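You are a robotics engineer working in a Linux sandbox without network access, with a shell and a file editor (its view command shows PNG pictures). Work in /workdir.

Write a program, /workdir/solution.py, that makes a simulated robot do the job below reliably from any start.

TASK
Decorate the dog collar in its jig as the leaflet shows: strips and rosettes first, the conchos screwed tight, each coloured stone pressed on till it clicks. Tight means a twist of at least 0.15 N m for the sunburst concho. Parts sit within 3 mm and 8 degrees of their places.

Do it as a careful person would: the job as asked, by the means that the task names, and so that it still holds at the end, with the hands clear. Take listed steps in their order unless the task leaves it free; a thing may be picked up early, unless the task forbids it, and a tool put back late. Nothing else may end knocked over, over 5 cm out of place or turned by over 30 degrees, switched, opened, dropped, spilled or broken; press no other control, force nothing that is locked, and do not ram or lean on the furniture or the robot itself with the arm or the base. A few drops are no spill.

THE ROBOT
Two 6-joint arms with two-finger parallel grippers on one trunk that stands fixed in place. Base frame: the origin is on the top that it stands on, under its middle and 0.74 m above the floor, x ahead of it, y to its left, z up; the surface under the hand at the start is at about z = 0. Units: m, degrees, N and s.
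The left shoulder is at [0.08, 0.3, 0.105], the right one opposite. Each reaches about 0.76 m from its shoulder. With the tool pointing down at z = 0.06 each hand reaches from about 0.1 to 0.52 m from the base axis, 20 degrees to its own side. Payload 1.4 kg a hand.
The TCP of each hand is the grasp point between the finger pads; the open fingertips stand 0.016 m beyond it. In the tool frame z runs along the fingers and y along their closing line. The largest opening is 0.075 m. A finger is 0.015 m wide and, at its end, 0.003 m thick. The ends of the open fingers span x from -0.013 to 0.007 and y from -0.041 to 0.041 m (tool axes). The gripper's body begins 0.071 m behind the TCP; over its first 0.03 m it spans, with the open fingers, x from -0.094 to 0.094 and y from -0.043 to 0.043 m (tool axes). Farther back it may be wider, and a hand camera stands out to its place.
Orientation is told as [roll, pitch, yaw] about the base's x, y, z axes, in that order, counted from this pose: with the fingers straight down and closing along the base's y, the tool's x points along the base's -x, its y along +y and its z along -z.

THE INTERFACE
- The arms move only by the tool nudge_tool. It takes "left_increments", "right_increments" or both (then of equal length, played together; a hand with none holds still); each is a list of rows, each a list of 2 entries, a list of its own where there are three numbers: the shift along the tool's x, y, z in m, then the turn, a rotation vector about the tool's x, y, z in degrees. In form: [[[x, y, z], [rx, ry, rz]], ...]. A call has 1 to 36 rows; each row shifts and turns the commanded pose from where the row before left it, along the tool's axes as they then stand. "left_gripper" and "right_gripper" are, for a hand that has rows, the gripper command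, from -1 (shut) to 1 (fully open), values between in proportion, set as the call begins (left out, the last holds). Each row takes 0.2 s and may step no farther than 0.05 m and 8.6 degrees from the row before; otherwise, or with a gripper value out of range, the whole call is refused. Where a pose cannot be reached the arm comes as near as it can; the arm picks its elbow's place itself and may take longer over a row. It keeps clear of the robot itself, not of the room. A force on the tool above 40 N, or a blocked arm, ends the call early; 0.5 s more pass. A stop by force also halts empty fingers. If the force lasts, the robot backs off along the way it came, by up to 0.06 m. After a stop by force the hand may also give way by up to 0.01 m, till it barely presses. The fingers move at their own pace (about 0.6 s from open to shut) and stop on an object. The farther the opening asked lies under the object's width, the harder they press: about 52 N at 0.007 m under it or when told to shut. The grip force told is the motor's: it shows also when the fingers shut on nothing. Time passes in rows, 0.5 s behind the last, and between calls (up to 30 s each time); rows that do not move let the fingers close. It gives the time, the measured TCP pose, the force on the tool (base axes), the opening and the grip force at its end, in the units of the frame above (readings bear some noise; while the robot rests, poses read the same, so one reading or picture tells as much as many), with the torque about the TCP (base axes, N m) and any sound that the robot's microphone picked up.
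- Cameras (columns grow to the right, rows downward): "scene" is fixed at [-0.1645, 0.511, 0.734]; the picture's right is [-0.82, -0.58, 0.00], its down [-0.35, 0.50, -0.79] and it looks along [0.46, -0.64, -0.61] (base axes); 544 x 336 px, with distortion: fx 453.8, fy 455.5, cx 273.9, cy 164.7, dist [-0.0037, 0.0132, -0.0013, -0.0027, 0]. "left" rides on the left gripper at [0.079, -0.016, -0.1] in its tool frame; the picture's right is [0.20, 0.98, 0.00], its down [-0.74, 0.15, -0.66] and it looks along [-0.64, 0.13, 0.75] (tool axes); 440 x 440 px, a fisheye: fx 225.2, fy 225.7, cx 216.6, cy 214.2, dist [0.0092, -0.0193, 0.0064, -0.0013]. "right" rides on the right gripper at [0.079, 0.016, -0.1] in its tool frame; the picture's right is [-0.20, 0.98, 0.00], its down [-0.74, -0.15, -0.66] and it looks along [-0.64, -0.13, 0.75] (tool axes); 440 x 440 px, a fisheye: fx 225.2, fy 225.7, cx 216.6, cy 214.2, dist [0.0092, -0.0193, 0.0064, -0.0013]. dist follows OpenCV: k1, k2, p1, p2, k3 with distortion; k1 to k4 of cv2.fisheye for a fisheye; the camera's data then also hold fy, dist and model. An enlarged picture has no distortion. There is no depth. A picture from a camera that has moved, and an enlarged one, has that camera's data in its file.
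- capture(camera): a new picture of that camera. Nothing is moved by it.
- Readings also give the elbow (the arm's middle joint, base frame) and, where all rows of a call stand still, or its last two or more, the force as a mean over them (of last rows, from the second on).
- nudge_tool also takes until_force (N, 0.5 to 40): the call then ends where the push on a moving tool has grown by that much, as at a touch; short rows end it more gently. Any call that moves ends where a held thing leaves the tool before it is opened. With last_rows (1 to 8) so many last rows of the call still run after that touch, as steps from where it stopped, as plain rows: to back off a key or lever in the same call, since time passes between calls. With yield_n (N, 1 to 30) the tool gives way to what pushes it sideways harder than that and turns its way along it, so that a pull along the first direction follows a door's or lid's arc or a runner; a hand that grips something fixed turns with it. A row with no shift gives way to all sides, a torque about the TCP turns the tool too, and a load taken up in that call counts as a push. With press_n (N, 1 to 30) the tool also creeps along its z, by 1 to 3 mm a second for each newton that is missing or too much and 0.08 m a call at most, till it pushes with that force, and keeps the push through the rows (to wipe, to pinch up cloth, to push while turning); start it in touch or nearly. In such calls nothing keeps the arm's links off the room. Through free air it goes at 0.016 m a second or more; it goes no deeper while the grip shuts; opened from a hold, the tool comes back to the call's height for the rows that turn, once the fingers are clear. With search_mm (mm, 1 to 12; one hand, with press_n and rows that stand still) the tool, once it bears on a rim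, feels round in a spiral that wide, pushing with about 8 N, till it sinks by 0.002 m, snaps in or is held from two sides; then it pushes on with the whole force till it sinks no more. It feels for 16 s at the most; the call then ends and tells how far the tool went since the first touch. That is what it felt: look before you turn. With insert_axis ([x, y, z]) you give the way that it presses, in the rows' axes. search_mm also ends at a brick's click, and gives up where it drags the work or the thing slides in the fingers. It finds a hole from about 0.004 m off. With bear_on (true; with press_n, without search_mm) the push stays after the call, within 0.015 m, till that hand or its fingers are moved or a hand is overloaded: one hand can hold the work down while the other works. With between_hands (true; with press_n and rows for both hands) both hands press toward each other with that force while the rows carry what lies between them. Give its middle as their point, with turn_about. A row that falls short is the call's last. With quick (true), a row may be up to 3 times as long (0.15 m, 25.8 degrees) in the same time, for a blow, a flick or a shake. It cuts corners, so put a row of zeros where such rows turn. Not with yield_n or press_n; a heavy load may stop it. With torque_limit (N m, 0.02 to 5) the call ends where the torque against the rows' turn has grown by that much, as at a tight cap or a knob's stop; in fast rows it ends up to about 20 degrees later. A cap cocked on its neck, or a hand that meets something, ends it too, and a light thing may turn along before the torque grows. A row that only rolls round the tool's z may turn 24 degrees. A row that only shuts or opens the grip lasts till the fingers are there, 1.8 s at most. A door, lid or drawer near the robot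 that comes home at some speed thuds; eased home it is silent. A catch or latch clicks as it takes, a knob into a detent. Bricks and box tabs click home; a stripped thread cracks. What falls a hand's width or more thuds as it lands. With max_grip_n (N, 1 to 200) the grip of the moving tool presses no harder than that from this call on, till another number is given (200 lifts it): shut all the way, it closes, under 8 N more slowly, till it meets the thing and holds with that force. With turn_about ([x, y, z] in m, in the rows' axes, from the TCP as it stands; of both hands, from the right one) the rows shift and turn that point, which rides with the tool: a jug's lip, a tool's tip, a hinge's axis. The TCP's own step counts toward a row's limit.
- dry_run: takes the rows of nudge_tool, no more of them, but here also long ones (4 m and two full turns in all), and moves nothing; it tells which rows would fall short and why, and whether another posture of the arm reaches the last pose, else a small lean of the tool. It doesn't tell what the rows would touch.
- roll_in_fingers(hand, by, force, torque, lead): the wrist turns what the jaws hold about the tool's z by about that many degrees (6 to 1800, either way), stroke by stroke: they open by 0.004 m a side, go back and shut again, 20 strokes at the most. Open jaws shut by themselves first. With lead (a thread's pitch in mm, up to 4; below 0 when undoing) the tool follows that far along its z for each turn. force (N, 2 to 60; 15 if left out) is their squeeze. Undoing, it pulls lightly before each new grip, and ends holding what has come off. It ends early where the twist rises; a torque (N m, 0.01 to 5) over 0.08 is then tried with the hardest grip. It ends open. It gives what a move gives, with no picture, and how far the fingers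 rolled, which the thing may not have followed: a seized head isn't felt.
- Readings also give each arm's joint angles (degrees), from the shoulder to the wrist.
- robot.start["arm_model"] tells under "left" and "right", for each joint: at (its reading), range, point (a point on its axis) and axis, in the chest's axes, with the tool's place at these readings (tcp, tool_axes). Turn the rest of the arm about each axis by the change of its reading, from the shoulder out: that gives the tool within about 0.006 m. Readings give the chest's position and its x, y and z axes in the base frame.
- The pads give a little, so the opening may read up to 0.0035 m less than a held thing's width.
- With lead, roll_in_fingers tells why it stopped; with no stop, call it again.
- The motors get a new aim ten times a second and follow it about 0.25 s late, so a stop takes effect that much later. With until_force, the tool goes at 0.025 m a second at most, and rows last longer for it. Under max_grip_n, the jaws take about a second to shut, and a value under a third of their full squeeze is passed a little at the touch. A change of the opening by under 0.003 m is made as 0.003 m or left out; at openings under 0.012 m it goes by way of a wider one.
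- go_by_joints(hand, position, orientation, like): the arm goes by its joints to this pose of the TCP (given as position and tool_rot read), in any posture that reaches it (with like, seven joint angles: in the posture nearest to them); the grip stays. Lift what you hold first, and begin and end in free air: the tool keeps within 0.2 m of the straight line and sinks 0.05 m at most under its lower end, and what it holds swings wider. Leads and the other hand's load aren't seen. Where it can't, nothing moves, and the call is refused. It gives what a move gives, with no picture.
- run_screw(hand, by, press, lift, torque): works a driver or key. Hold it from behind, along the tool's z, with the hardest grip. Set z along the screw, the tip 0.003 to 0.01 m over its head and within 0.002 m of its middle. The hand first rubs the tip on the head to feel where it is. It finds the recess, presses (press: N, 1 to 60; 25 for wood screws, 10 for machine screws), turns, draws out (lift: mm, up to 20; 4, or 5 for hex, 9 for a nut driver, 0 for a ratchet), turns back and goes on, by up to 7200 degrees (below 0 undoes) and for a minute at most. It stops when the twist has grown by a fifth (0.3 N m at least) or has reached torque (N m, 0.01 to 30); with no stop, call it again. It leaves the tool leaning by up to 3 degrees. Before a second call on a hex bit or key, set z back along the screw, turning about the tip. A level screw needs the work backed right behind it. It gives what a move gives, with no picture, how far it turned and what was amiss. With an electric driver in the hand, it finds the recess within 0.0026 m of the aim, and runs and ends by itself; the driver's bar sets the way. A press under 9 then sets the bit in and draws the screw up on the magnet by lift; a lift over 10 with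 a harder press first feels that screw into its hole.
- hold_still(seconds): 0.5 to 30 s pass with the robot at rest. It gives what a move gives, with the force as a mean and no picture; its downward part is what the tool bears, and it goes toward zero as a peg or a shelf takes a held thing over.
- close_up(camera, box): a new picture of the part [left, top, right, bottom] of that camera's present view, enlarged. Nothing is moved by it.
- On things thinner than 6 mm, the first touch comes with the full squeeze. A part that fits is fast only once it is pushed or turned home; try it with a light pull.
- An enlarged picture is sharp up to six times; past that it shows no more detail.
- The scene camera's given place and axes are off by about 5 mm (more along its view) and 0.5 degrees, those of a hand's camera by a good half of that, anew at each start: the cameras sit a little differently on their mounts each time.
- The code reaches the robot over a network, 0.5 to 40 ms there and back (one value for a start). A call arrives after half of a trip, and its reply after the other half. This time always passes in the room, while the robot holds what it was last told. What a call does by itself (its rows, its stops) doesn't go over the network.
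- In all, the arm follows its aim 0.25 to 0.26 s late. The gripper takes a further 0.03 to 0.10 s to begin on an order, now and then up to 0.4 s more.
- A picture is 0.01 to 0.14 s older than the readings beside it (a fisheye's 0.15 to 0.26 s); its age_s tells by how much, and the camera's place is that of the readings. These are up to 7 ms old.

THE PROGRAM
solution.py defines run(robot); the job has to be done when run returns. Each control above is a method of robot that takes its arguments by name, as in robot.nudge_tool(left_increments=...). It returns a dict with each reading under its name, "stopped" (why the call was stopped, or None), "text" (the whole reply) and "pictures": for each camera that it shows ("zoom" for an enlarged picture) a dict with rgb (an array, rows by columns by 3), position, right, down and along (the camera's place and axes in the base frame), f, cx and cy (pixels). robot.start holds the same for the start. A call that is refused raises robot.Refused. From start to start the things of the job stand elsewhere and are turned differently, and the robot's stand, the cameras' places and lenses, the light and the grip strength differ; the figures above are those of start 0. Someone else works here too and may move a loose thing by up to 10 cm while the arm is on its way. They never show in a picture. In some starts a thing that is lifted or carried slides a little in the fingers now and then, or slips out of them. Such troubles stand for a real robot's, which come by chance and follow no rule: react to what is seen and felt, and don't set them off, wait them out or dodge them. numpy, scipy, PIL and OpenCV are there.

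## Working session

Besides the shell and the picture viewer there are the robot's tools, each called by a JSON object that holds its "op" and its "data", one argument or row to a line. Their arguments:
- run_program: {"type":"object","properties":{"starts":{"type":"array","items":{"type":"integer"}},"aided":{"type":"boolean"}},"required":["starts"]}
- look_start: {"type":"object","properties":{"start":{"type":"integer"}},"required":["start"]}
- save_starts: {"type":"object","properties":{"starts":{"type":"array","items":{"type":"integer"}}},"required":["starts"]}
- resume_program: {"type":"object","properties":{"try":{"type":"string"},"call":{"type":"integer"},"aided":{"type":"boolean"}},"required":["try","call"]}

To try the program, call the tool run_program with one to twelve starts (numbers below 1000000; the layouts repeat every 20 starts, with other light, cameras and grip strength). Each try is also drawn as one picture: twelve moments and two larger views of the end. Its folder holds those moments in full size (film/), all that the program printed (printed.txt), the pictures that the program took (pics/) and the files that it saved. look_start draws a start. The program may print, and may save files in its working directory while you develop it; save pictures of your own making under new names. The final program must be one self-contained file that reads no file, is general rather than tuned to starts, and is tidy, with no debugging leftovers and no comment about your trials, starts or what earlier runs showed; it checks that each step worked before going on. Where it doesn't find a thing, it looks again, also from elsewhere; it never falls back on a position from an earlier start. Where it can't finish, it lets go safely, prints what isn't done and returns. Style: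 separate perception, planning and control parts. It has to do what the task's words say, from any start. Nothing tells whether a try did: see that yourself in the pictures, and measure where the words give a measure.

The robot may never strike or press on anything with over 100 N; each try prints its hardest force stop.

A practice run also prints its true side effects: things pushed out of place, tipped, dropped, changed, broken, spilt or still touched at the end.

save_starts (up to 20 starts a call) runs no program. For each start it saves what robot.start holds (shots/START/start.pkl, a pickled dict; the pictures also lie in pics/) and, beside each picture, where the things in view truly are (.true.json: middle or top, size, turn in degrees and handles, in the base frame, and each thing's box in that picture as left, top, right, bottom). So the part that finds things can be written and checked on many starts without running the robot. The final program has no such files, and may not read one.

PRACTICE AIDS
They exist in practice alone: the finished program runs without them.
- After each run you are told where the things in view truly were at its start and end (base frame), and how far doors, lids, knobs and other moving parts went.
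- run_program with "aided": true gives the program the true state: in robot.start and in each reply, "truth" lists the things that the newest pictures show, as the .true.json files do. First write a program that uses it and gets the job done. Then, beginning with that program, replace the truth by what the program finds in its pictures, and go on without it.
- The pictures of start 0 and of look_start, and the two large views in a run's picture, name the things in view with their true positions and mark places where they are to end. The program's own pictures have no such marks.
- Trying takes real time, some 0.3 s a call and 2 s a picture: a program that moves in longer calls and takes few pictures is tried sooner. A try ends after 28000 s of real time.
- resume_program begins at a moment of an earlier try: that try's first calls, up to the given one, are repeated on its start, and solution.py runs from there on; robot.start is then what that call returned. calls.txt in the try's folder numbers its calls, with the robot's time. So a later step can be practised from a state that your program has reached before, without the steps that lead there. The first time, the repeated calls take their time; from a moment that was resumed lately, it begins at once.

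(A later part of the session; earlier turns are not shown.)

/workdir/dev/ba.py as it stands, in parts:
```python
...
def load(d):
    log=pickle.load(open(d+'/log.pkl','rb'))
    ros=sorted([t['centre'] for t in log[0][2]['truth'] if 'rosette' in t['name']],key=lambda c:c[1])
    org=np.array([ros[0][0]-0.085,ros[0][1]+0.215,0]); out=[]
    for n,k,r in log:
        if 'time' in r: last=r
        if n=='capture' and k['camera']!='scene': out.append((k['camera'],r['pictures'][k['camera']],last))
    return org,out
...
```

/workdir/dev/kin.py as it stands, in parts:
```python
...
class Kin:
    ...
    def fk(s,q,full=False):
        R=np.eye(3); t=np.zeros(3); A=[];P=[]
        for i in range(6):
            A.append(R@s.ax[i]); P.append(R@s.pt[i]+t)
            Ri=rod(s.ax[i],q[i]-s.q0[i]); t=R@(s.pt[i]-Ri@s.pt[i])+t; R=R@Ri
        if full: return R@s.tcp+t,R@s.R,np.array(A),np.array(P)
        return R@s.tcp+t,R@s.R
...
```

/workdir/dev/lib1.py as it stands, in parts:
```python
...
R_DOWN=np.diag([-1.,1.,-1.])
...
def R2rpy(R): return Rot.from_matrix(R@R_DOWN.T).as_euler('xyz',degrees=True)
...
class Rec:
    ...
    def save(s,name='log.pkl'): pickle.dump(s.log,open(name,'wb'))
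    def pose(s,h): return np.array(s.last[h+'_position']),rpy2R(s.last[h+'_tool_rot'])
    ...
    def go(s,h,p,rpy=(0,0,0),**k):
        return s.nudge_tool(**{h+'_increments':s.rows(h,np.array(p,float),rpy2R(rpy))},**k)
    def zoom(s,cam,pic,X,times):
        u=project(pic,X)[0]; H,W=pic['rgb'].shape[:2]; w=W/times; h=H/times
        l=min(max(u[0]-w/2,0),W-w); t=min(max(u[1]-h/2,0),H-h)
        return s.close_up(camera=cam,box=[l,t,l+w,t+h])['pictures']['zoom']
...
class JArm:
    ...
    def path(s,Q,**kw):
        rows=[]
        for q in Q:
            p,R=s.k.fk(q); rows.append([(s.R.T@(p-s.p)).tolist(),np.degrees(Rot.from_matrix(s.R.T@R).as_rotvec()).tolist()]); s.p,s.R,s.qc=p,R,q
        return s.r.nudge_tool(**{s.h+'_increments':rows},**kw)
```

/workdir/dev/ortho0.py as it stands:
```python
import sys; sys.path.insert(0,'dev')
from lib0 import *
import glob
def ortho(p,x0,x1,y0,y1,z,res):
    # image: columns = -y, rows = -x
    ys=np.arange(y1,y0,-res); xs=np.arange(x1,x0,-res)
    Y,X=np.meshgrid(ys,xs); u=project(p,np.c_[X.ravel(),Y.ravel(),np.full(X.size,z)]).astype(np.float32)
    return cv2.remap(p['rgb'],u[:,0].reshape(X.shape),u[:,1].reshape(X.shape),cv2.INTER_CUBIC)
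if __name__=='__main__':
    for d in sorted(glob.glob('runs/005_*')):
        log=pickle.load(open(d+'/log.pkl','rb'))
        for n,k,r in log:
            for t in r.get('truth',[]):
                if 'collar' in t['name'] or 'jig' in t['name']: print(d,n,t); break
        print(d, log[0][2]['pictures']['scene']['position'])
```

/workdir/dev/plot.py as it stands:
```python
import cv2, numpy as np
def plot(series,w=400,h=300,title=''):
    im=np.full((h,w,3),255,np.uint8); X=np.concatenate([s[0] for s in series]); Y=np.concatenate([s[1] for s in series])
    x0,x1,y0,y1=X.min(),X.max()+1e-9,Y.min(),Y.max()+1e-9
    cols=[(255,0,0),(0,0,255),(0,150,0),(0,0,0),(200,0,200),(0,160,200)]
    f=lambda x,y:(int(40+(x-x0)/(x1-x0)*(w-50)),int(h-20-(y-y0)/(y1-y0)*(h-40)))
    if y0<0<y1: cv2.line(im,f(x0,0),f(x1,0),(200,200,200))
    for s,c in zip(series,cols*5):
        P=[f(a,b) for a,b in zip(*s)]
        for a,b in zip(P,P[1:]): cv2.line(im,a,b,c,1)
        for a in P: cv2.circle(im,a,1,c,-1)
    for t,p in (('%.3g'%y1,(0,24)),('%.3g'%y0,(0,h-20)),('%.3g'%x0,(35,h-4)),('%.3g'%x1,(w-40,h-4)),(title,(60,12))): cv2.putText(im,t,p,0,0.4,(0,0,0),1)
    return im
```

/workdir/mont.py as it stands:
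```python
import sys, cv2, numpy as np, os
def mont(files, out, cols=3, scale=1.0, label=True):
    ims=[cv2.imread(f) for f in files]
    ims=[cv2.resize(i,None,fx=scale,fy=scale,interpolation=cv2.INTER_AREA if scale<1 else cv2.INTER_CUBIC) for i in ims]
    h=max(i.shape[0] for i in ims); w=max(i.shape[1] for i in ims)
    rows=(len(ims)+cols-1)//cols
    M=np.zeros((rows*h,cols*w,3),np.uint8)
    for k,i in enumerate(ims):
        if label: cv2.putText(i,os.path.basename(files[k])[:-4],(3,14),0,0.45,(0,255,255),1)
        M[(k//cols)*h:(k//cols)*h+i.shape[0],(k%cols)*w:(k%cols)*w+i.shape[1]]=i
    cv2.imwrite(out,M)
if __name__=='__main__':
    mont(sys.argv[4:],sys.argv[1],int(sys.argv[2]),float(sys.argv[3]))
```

View /workdir/pics/a.png

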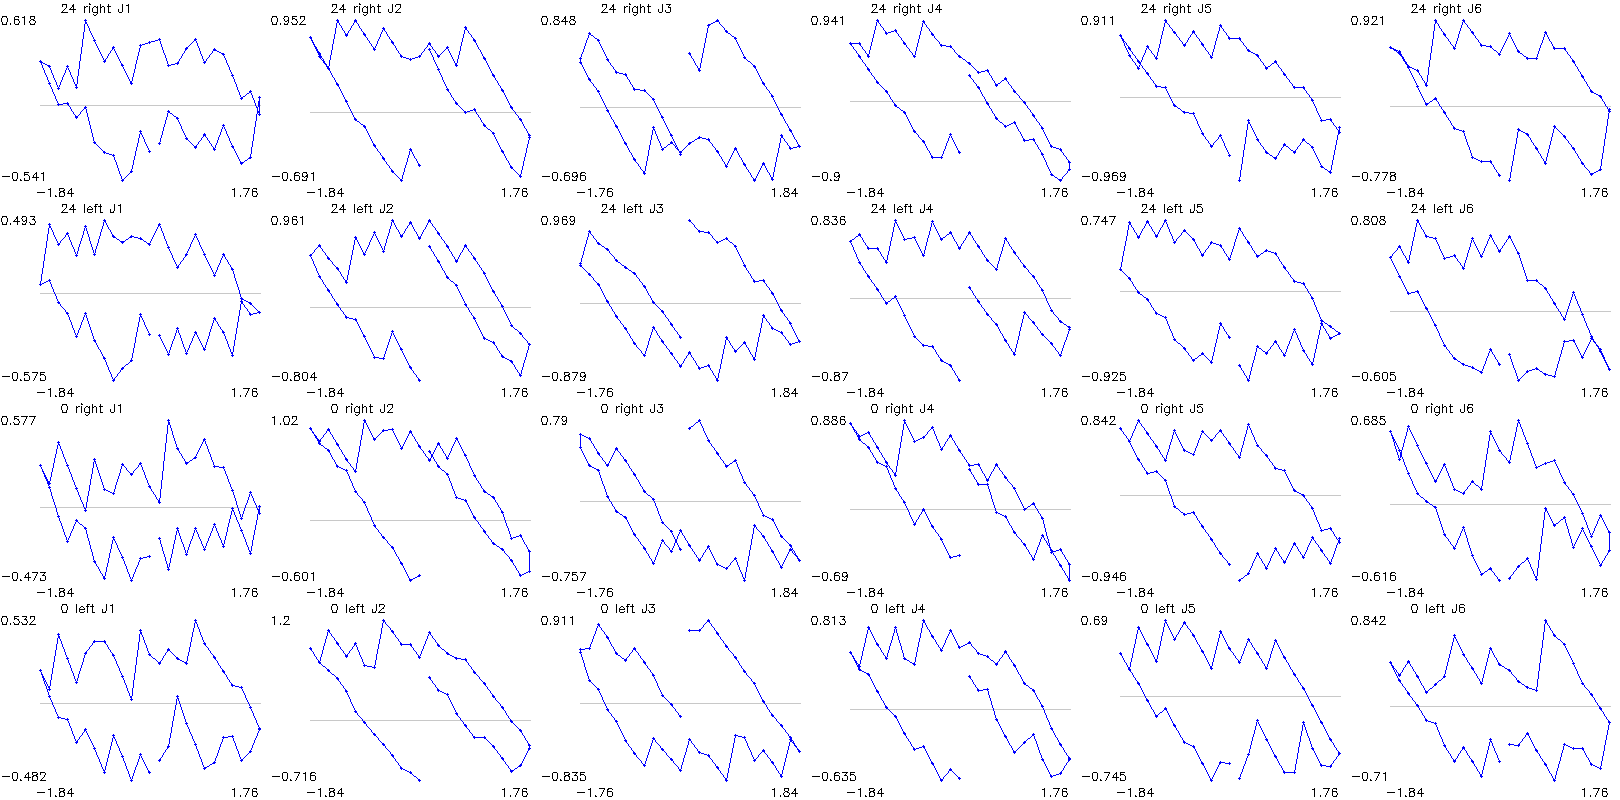

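```bash
cd /workdir; python3 - <<'EOF'
import sys; sys.path.insert(0,'dev')
from kin import *
from plot import *
np.set_printoptions(suppress=True,linewidth=190)
ims=[]
for s in (24,0):
    out=pickle.load(open(f'runs/007_start{s}/out.pkl','rb')); st=pickle.load(open(f'shots/{s%20}/start.pkl','rb'))
    for h in ('right','left'):
        k=Kin(st,h)
        def err(o):
            p,R=k.fk(o[2]); p2,R2=k.fk(o[3]); return np.r_[(p2-p)*1000,np.degrees(Rot.from_matrix(R2@R.T).as_rotvec())]
        for tag in sorted({o[1] for o in out if 'dith' in o[1]}):
            D=np.array([err(o) for o in out if o[0]==h and o[1]==tag]); print(s,h,tag,D.mean(0).round(2),D.std(0).round(2))
        print([err(o).round(1) for o in out if o[0]==h and o[1]=='home'])
out=pickle.load(open(f'runs/007_start24/out.pkl','rb'))
for o in out[1:40]: print(np.degrees(o[2]-out[0][2]).round(2)[0],np.degrees(o[3]-out[0][2]).round(2),o[4]['right_joint angles'],o[4]['time'])
EOF
```

```text
24 right dither 12 1 1 [-0.26  0.55 -0.68 -0.09  0.11  0.06] [0.49 0.37 0.76 0.09 0.16 0.12]
24 right dither 16 1.2 2 [-0.41  1.03 -0.22  0.03  0.   -0.  ] [0.19 0.14 0.26 0.04 0.12 0.16]
24 right dither 8 1 1 [ 0.03  0.24 -0.68 -0.1   0.12 -0.05] [0.28 0.46 0.54 0.11 0.1  0.13]
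24 right dither 8 1 2 [-0.3   0.76 -0.7  -0.08  0.06 -0.02] [0.34 0.24 0.36 0.08 0.08 0.04]
24 right dither 8 1.6 1 [-0.26  0.8  -0.7  -0.08  0.05 -0.02] [0.7  0.5  0.24 0.07 0.09 0.1 ]
[array([0.3, 2.1, 0.1, 0.4, 0.8, 0.4]), array([ 0.2, -1.1, -5.2, -0.9,  0.1, -0.5])]
24 left dither 12 1 1 [-0.68 -0.02 -1.09  0.22  0.1  -0.17] [0.44 0.32 0.98 0.15 0.27 0.06]
24 left dither 16 1.2 2 [-0.86  0.   -0.54  0.15  0.2   0.  ] [0.32 0.29 0.23 0.07 0.06 0.1 ]
24 left dither 8 1 1 [-0.39  0.05 -0.54  0.11  0.21 -0.11] [0.51 0.48 0.46 0.09 0.11 0.11]
24 left dither 8 1 2 [-0.73 -0.11 -0.66  0.15  0.1   0.14] [0.39 0.44 0.24 0.11 0.1  0.15]
24 left dither 8 1.6 1 [-0.63 -0.29 -0.38  0.13  0.15 -0.08] [0.72 0.38 0.53 0.08 0.16 0.15]
[array([ 1.2, -2.3, -0.5, -0.2,  0.7, -0.2]), array([-0.3,  0.9, -4.7,  0.8,  0.6,  0.3])]
0 right dither 12 1 1 [-0.23  0.37 -1.13 -0.12  0.1  -0.02] [0.25 0.57 0.86 0.17 0.13 0.12]
0 right dither 16 1.2 2 [-0.63  0.96 -0.57 -0.02  0.12  0.06] [0.21 0.28 0.21 0.03 0.1  0.08]
0 right dither 8 1 1 [ 0.08  0.55 -0.78 -0.05  0.11  0.01] [0.35 0.45 0.69 0.17 0.08 0.13]
0 right dither 8 1 2 [-0.25  0.66 -1.06 -0.16  0.08 -0.04] [0.68 0.53 0.28 0.11 0.12 0.14]
0 right dither 8 1.6 1 [-0.11  1.1  -0.6  -0.08  0.05  0.03] [0.76 0.34 0.37 0.13 0.15 0.07]
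[array([-0.5,  1.2, -0.2,  0.3,  1.1,  0.4]), array([ 0.2, -1.1, -2.3, -0.8, -0.5, -0.2])]
0 left dither 12 1 1 [-0.26  0.   -0.29  0.12  0.03 -0.05] [0.27 0.46 0.67 0.13 0.19 0.11]
0 left dither 16 1.2 2 [-0.69 -0.23 -0.42  0.14  0.09  0.11] [0.44 0.31 0.25 0.09 0.02 0.08]
0 left dither 8 1 1 [-0.14 -0.   -0.51  0.1   0.11  0.02] [0.53 0.42 0.4  0.15 0.11 0.1 ]
0 left dither 8 1 2 [-0.7  -0.11 -0.95  0.21  0.1   0.02] [0.44 0.4  0.36 0.11 0.08 0.11]
0 left dither 8 1.6 1 [-0.04 -0.79 -0.77  0.11  0.04 -0.07] [0.47 0.51 0.55 0.14 0.17 0.09]
[array([ 0.5, -1.6, -0.3, -0.2,  1.1,  0. ]), array([-0.8,  1.1, -3.4,  0.7,  0.1,  0.2])]
0.15 [-0.13  0.8  -0.6   0.45 -0.82 -0.63] [35.5, 2.9, 0.0, 114.4, 63.3, 89.2, 35.0] 2.0
0.3 [ 0.26  0.74 -0.57  0.46  0.03  0.06] [35.8, 3.0, 0.0, 114.4, 63.3, 90.0, 35.6] 2.7
0.45 [ 0.36  0.69 -0.54  0.43 -0.05  0.16] [35.9, 2.9, 0.0, 114.4, 63.3, 90.0, 35.7] 3.4
0.6 [ 0.36  0.7  -0.52  0.4  -0.05  0.16] [35.9, 2.9, 0.0, 114.4, 63.3, 90.0, 35.7] 4.2
0.75 [ 0.45  0.76 -0.58  0.47  0.03  0.15] [36.0, 2.9, 0.0, 114.4, 63.3, 90.1, 35.8] 4.9
0.9 [ 0.69  0.94 -0.72  0.66  0.35  0.69] [36.2, 3.1, 0.0, 114.3, 63.5, 90.4, 36.2] 5.7
1.05 [ 0.73  0.92 -0.72  0.6   0.41  0.73] [36.2, 3.1, 0.0, 114.3, 63.4, 90.4, 36.2] 6.4
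1.2 [ 1.05  0.99 -0.86  0.76  0.71  0.75] [36.6, 3.1, 0.0, 114.2, 63.6, 90.7, 36.3] 7.1
1.35 [ 1.05  0.95 -0.89  0.74  0.77  0.75] [36.6, 3.1, 0.0, 114.2, 63.5, 90.7, 36.3] 7.9
1.5 [ 1.08  0.94 -0.85  0.66  0.69  0.78] [36.7, 3.1, 0.0, 114.2, 63.5, 90.7, 36.4] 8.6
1.65 [ 1.28  1.   -0.93  0.75  0.76  0.98] [36.8, 3.1, 0.0, 114.2, 63.5, 90.7, 36.5] 9.4
1.8 [ 1.86  1.54 -1.33  1.02  1.45  1.77] [37.4, 3.7, 0.0, 113.7, 63.9, 91.4, 37.3] 10.2
1.8 [ 1.73  1.57 -1.36  1.1   1.39  1.75] [37.3, 3.8, 0.0, 113.7, 63.9, 91.4, 37.3] 10.9
1.65 [ 1.75  1.58 -1.37  1.1   1.39  1.76] [37.3, 3.8, 0.0, 113.7, 63.9, 91.4, 37.3] 11.7
1.5 [ 1.55  1.55 -1.35  0.98  1.23  1.66] [37.1, 3.7, 0.0, 113.7, 63.8, 91.3, 37.2] 12.4
1.35 [ 1.57  1.58 -1.37  1.04  1.31  1.68] [37.1, 3.8, 0.0, 113.7, 63.8, 91.3, 37.2] 13.2
1.2 [ 1.57  1.58 -1.37  1.04  1.31  1.68] [37.1, 3.8, 0.0, 113.7, 63.8, 91.3, 37.2] 13.9
1.05 [ 1.46  1.61 -1.39  1.05  1.17  1.66] [37.0, 3.7, 0.0, 113.7, 63.8, 91.2, 37.2] 14.7
0.9 [ 1.21  1.64 -1.4   1.02  1.18  1.52] [36.8, 3.7, 0.0, 113.7, 63.8, 91.2, 37.1] 15.4
0.75 [ 1.23  1.62 -1.38  1.02  1.18  1.53] [36.8, 3.7, 0.0, 113.7, 63.8, 91.2, 37.1] 16.1
0.6 [ 1.01  1.08 -0.79  0.78  0.94  1.12] [36.6, 3.2, 0.0, 114.3, 63.6, 91.0, 36.7] 17.0
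0.45 [ 0.76  1.12 -0.85  0.81  0.95  0.96] [36.4, 3.2, 0.0, 114.2, 63.6, 91.0, 36.5] 17.7
0.3 [ 0.59  0.88 -0.64  0.64  0.85  0.89] [36.1, 3.0, 0.0, 114.5, 63.4, 90.9, 36.5] 18.5
0.15 [ 0.63  0.86 -0.58  0.59  0.85  0.93] [36.1, 3.0, 0.0, 114.5, 63.4, 90.9, 36.5] 19.2
0.0 [ 0.46  0.57 -0.35  0.52  0.69  0.56] [36.0, 2.8, 0.0, 114.7, 63.3, 90.7, 36.1] 20.1
-0.15 [ 0.28  0.4  -0.14  0.49  0.69  0.48] [35.8, 2.5, 0.0, 114.9, 63.3, 90.7, 36.1] 20.8
-0.3 [-0.14  0.28 -0.01  0.34  0.17  0.36] [35.4, 2.4, 0.0, 115.1, 63.1, 90.1, 35.9] 21.5
-0.45 [-0.16  0.27  0.02  0.32  0.17  0.34] [35.4, 2.4, 0.0, 115.1, 63.1, 90.1, 35.9] 22.3
-0.6 [-0.18  0.26  0.04  0.32  0.17  0.32] [35.4, 2.4, 0.0, 115.1, 63.1, 90.1, 35.9] 23.0
-0.75 [-0.43 -0.1   0.35 -0.23 -0.14 -0.13] [35.1, 2.0, 0.0, 115.4, 62.6, 89.8, 35.3] 23.8
-0.9 [-0.43 -0.1   0.35 -0.23 -0.14 -0.13] [35.1, 2.0, 0.0, 115.4, 62.6, 89.8, 35.4] 24.5
-1.05 [-0.43 -0.1   0.35 -0.23 -0.14 -0.13] [35.1, 2.0, 0.0, 115.4, 62.6, 89.8, 35.3] 25.2
-1.2 [-1.07 -0.4   0.66 -0.41 -0.75 -0.97] [34.5, 1.8, 0.0, 115.7, 62.4, 89.3, 34.6] 26.0
-1.35 [-1.07 -0.4   0.66 -0.41 -0.75 -0.97] [34.5, 1.8, 0.0, 115.7, 62.4, 89.3, 34.6] 26.7
-1.5 [-1.38 -1.05  1.24 -0.98 -1.15 -1.07] [34.2, 1.1, 0.0, 116.2, 61.8, 88.9, 34.6] 27.4
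-1.65 [-1.37 -1.07  1.25 -0.98 -1.15 -1.06] [34.2, 1.1, 0.0, 116.2, 61.8, 88.9, 34.6] 28.2
-1.8 [-1.48 -1.03  1.42 -1.13 -1.07 -1.18] [34.0, 1.1, 0.0, 116.5, 61.7, 88.9, 34.4] 28.9
-1.65 [-1.49 -1.04  1.44 -1.13 -1.07 -1.09] [34.0, 1.1, 0.0, 116.5, 61.7, 88.9, 34.4] 29.7
-1.5 [-1.49 -1.04  1.44 -1.13 -1.07 -1.09] [34.0, 1.1, 0.0, 116.5, 61.7, 88.9, 34.4] 30.4
```

```bash
cd /workdir; cat dev/lib1.py > solution.py; cat >> solution.py <<'EOF'
def run(robot):
    r=Rec(robot); Z=[[0,0,0],[0,0,0]]
    def look(h,X,times,c=None):
        pic=r.capture(camera=h)['pictures'][h]; return r.zoom(h,pic,X,times)
    # start 24: posts at (0.24,-0.05)
    r.go('right',[0.34,-0.12,0.10]); r.go('right',[0.34,-0.08,0.065],right_gripper=-1)
    R=Rot.from_euler('z',-90,degrees=True).as_matrix()@Rot.from_euler('y',-35,degrees=True).as_matrix()@R_DOWN
    r.go('left',[0.33,0.12,0.11],(0,0,-90))
    r.go('left',[0.33,0.03,0.10],R2rpy(R)); r.hold_still(seconds=0.5)
    p=r.pose('right')[0]
    r.capture(camera='left'); look('left',p,2); look('left',p,5)
    r.nudge_tool(right_increments=[Z]*4,right_gripper=1); look('left',p,3)
    r.close_up(camera='right',box=[120,150,200,230])
    r.go('right',[0.3,-0.3,0.15])
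    r.go('left',[0.33,0.12,0.12],(0,0,-90))
    r.go('left',[0.31,0.02,0.05],R2rpy(R)); r.hold_still(seconds=0.5)
    look('left',[0.36,-0.055,0.014],6); look('left',[0.24,0.004,0.02],5); look('left',[0.24,0.046,0.02],5); look('left',[0.325,0.025,0.018],4)
    r.go('left',[0.3,0.15,0.12],(0,0,-90)); r.go('left',[0.3,0.25,0.12],(0,0,0))
    R=Rot.from_euler('y',-35,degrees=True).as_matrix()@R_DOWN
    r.go('left',[0.24,0.26,0.05],R2rpy(R)); r.hold_still(seconds=0.5)
    look('left',[0.275,0.232,0.005],5); look('left',[0.343,0.239,0.005],6); look('left',[0.397,0.115,0.018],3)
    r.go('left',[0.25,0.26,0.15])
    r.save()
EOF
```

```text
(no output)
```

{"op": "run_program", "data": {
  "starts": [24]
}}

```text
start 24: the program ran to its end; ended at 27 s after 37 calls; force stops 0; side effects: none; picture: runs/008_start24/film.png
truly, at the start (base frame, m): leather overlay strip middle [0.397, 0.115, 0.018], turned -90.0 degrees; leather overlay strip middle [0.354, -0.151, 0.01], turned -97.0 degrees; leather rosette middle [0.325, 0.025, 0.018], turned -90.0 degrees; leather rosette middle [0.325, -0.265, 0.018], turned -90.0 degrees; leather rosette middle [0.325, 0.145, 0.018], turned -90.0 degrees; sunburst concho middle [0.275, 0.232, 0.005], turned 3.0 degrees; sunburst concho middle [0.455, -0.256, 0.005], turned -155.0 degrees; sunburst concho middle [0.451, -0.32, 0.005], turned -149.0 degrees; stone stud middle [0.36, -0.055, 0.014], turned 130.0 degrees; stone stud middle [0.444, 0.07, 0.006], turned 74.0 degrees; stone stud middle [0.451, 0.032, 0.006], turned -84.0 degrees; stone stud middle [0.434, -0.136, 0.006], turned -174.0 degrees; stone stud middle [0.343, 0.239, 0.006], turned -106.0 degrees; stone stud middle [0.152, -0.105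, 0.006], turned -76.0 degrees; knurled pommel nut middle [0.365, 0.355, 0.011], turned 90.0 degrees; leather handle ring middle [0.29, 0.375, 0.007], turned -90.0 degrees
truly, at the end (base frame, m): leather overlay strip middle [0.397, 0.115, 0.018], turned -90.0 degrees; leather overlay strip middle [0.354, -0.151, 0.01], turned -97.0 degrees; leather rosette middle [0.325, 0.025, 0.018], turned -90.0 degrees; leather rosette middle [0.325, -0.265, 0.018], turned -90.0 degrees; leather rosette middle [0.325, 0.145, 0.018], turned -90.0 degrees; sunburst concho middle [0.275, 0.232, 0.005], turned 3.0 degrees; sunburst concho middle [0.455, -0.256, 0.005], turned -155.0 degrees; sunburst concho middle [0.451, -0.32, 0.005], turned -149.0 degrees; stone stud middle [0.36, -0.055, 0.014], turned 130.0 degrees; stone stud middle [0.444, 0.07, 0.006], turned 74.0 degrees; stone stud middle [0.451, 0.032, 0.006], turned -84.0 degrees; stone stud middle [0.434, -0.136, 0.006], turned -174.0 degrees; stone stud middle [0.343, 0.239, 0.006], turned -106.0 degrees; stone stud middle [0.152, -0.105, 0.006], turned -76.0 degrees; leather handle ring middle [0.29, 0.375, 0.007], turned -90.0 degrees; leather handle ring middle [0.22, 0.385, 0.007], turned -90.0 degrees
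```

```bash
cd /workdir; d=$(ls -d runs/008*); python3 mont.py pics/a.png 4 1 $(ls $d/pics/*left.png | sed -n 2p) $(ls $d/pics/*zoom.png)
```

```text
(no output)
```

View /workdir/pics/a.png

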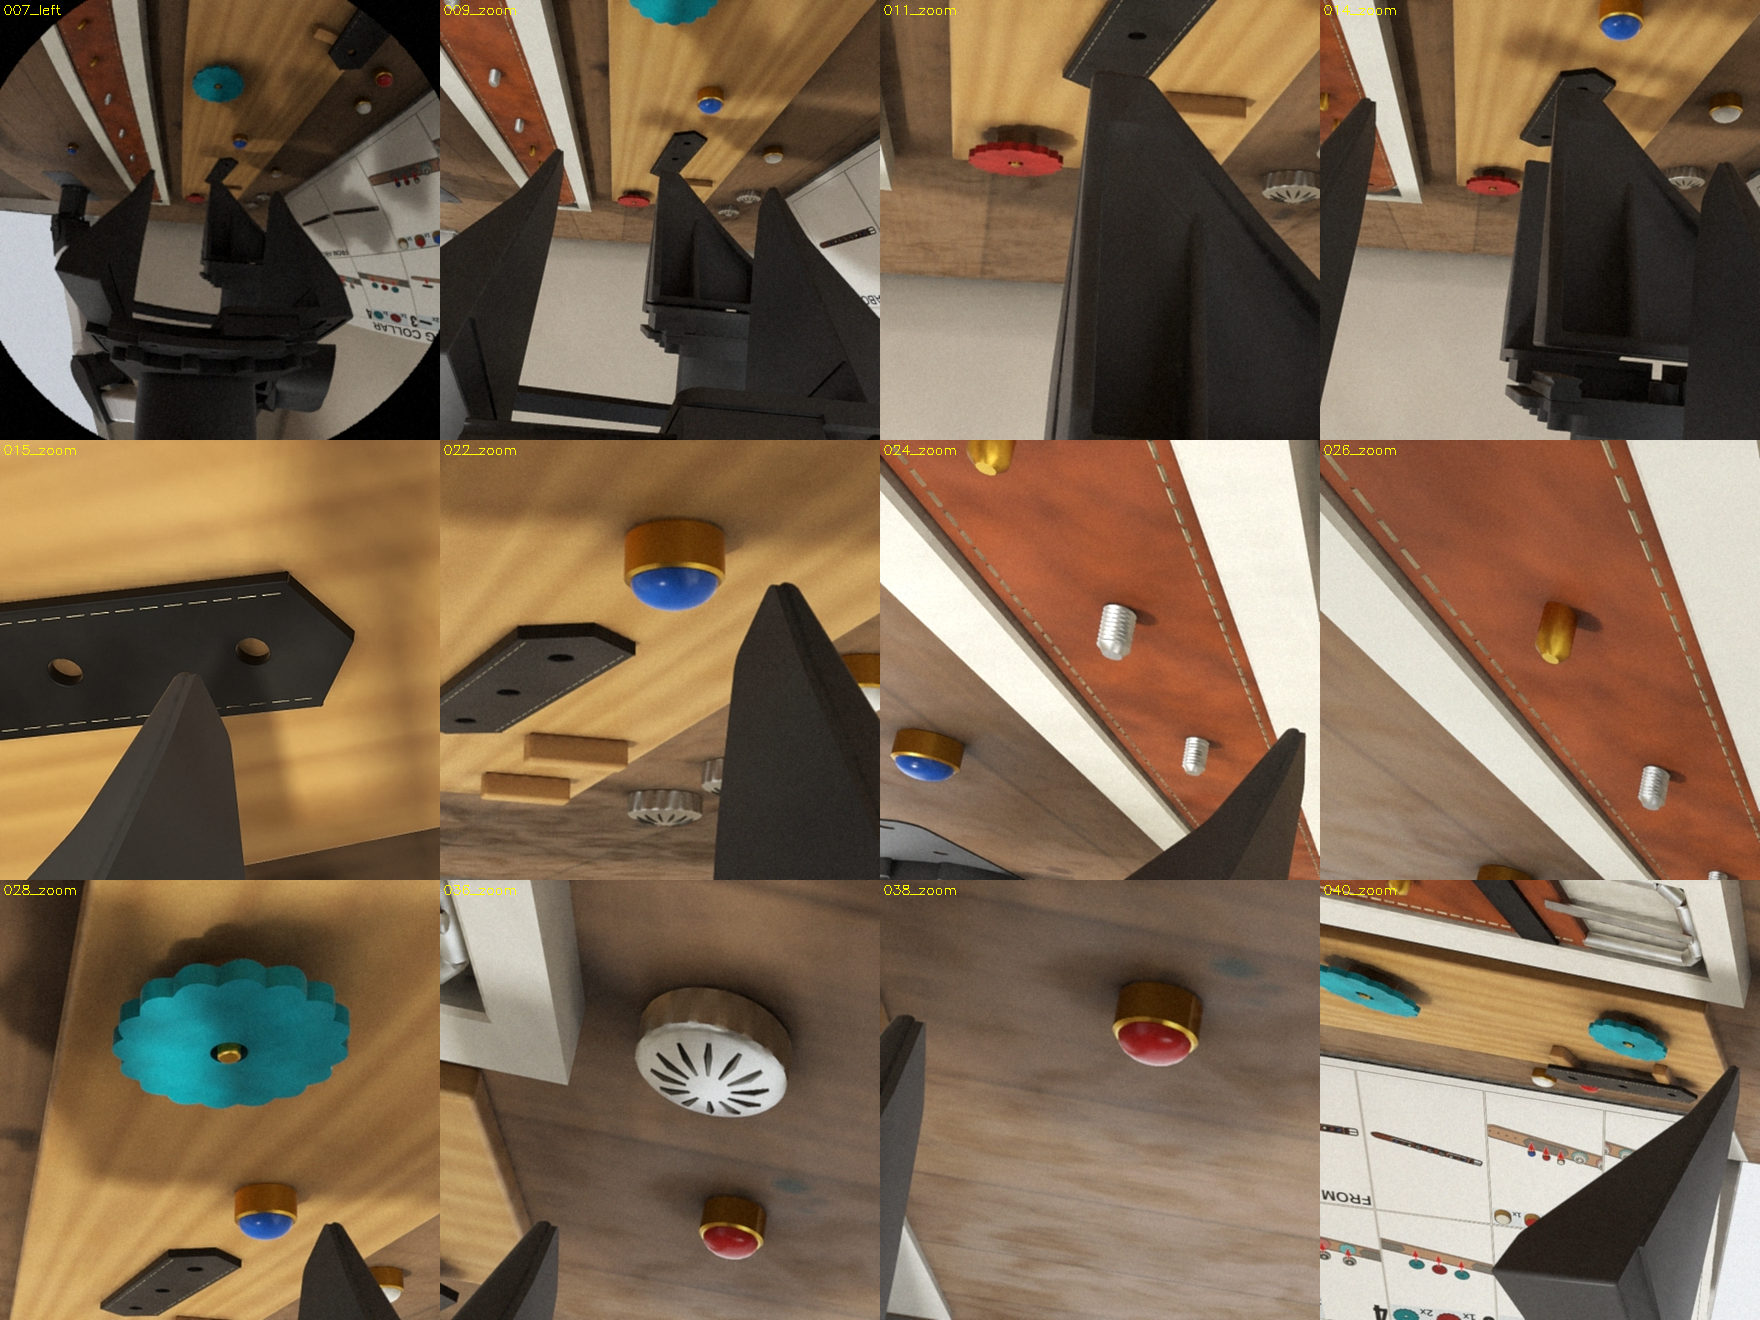

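```bash
cd /workdir; cat > dev/o2.py <<'EOF'
import sys; sys.path.insert(0,'dev')
from ortho0 import *
import json
ims=[]
for s in range(20):
    st=pickle.load(open(f'shots/{s}/start.pkl','rb')); T=json.load(open(f'shots/{s}/pics/000_scene.true.json'))['things']
    ros=sorted([t['centre'] for t in T if 'rosette' in t['name']],key=lambda c:c[1]); x0=ros[0][0]-0.085; y0=ros[0][1]+0.215
    res=0.0025; o=ortho(st['pictures']['scene'],x0-0.15,x0+0.45,y0-0.45,y0+0.55,0.0,res)[:,:,::-1].copy()
    f=lambda x,y:(int((0.55-y)/res),int((0.45-x)/res))
    cv2.line(o,f(0.26,0.2),f(0.26,-0.25),(0,255,0),1); cv2.rectangle(o,f(0.06,0.235),f(0.17,-0.255),(0,255,255),1)
    cv2.putText(o,'%d %.2f %.2f'%(s,x0,y0),(3,15),0,0.5,(0,255,255),1); ims.append(o[:240,:400])
cv2.imwrite('pics/a.png',np.vstack([np.hstack(ims[i*4:i*4+4]) for i in range(5)]))
log=pickle.load(open('runs/008_start24/log.pkl','rb'))
for n,k,r in log:
    if n in('capture','close_up'):
        p=list(r['pictures'].values())[0]; print(n,np.round(k.get('box',[0]),1),p['f'],p['cx'],p['cy'],p['along'],p['right'],p['age_s'],p['rgb'].shape)
EOF
python3 dev/o2.py | head -9
```

```text
capture [0] 225.2 216.6 214.2 [ 0.1212 -0.958  -0.2598] [ 0.9827  0.1527 -0.1048] 0.202 (440, 440, 3)
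capture [0] 225.2 216.6 214.2 [ 0.1212 -0.958  -0.2598] [ 0.9827  0.1527 -0.1048] 0.209 (440, 440, 3)
close_up [102.6 101.4 322.6 321.4] 374.7 229.5 226.6 [ 0.1212 -0.958  -0.2598] [ 0.9827  0.1527 -0.1048] 0.192 (440, 440, 3)
capture [0] 225.2 216.6 214.2 [ 0.1212 -0.958  -0.2598] [ 0.9827  0.1527 -0.1048] 0.189 (440, 440, 3)
close_up [168.6 167.4 256.6 255.4] 1095.9 240.5 233.8 [ 0.1212 -0.958  -0.2598] [ 0.9827  0.1527 -0.1048] 0.196 (440, 440, 3)
capture [0] 225.2 216.6 214.2 [ 0.1213 -0.958  -0.2598] [ 0.9827  0.1529 -0.1049] 0.192 (440, 440, 3)
close_up [139.2 138.2 285.9 284.9] 626.1 233.0 228.3 [ 0.1213 -0.958  -0.2598] [ 0.9827  0.1529 -0.1049] 0.199 (440, 440, 3)
close_up [120 150 200 230] 1108.7 521.9 351.6 [ 0.6487 -0.1387 -0.7483] [0.2101 0.9777 0.001 ] 0.209 (440, 440, 3)
capture [0] 225.2 216.6 214.2 [ 0.129  -0.9528 -0.2748] [ 0.9797  0.1654 -0.1135] 0.207 (440, 440, 3)
```

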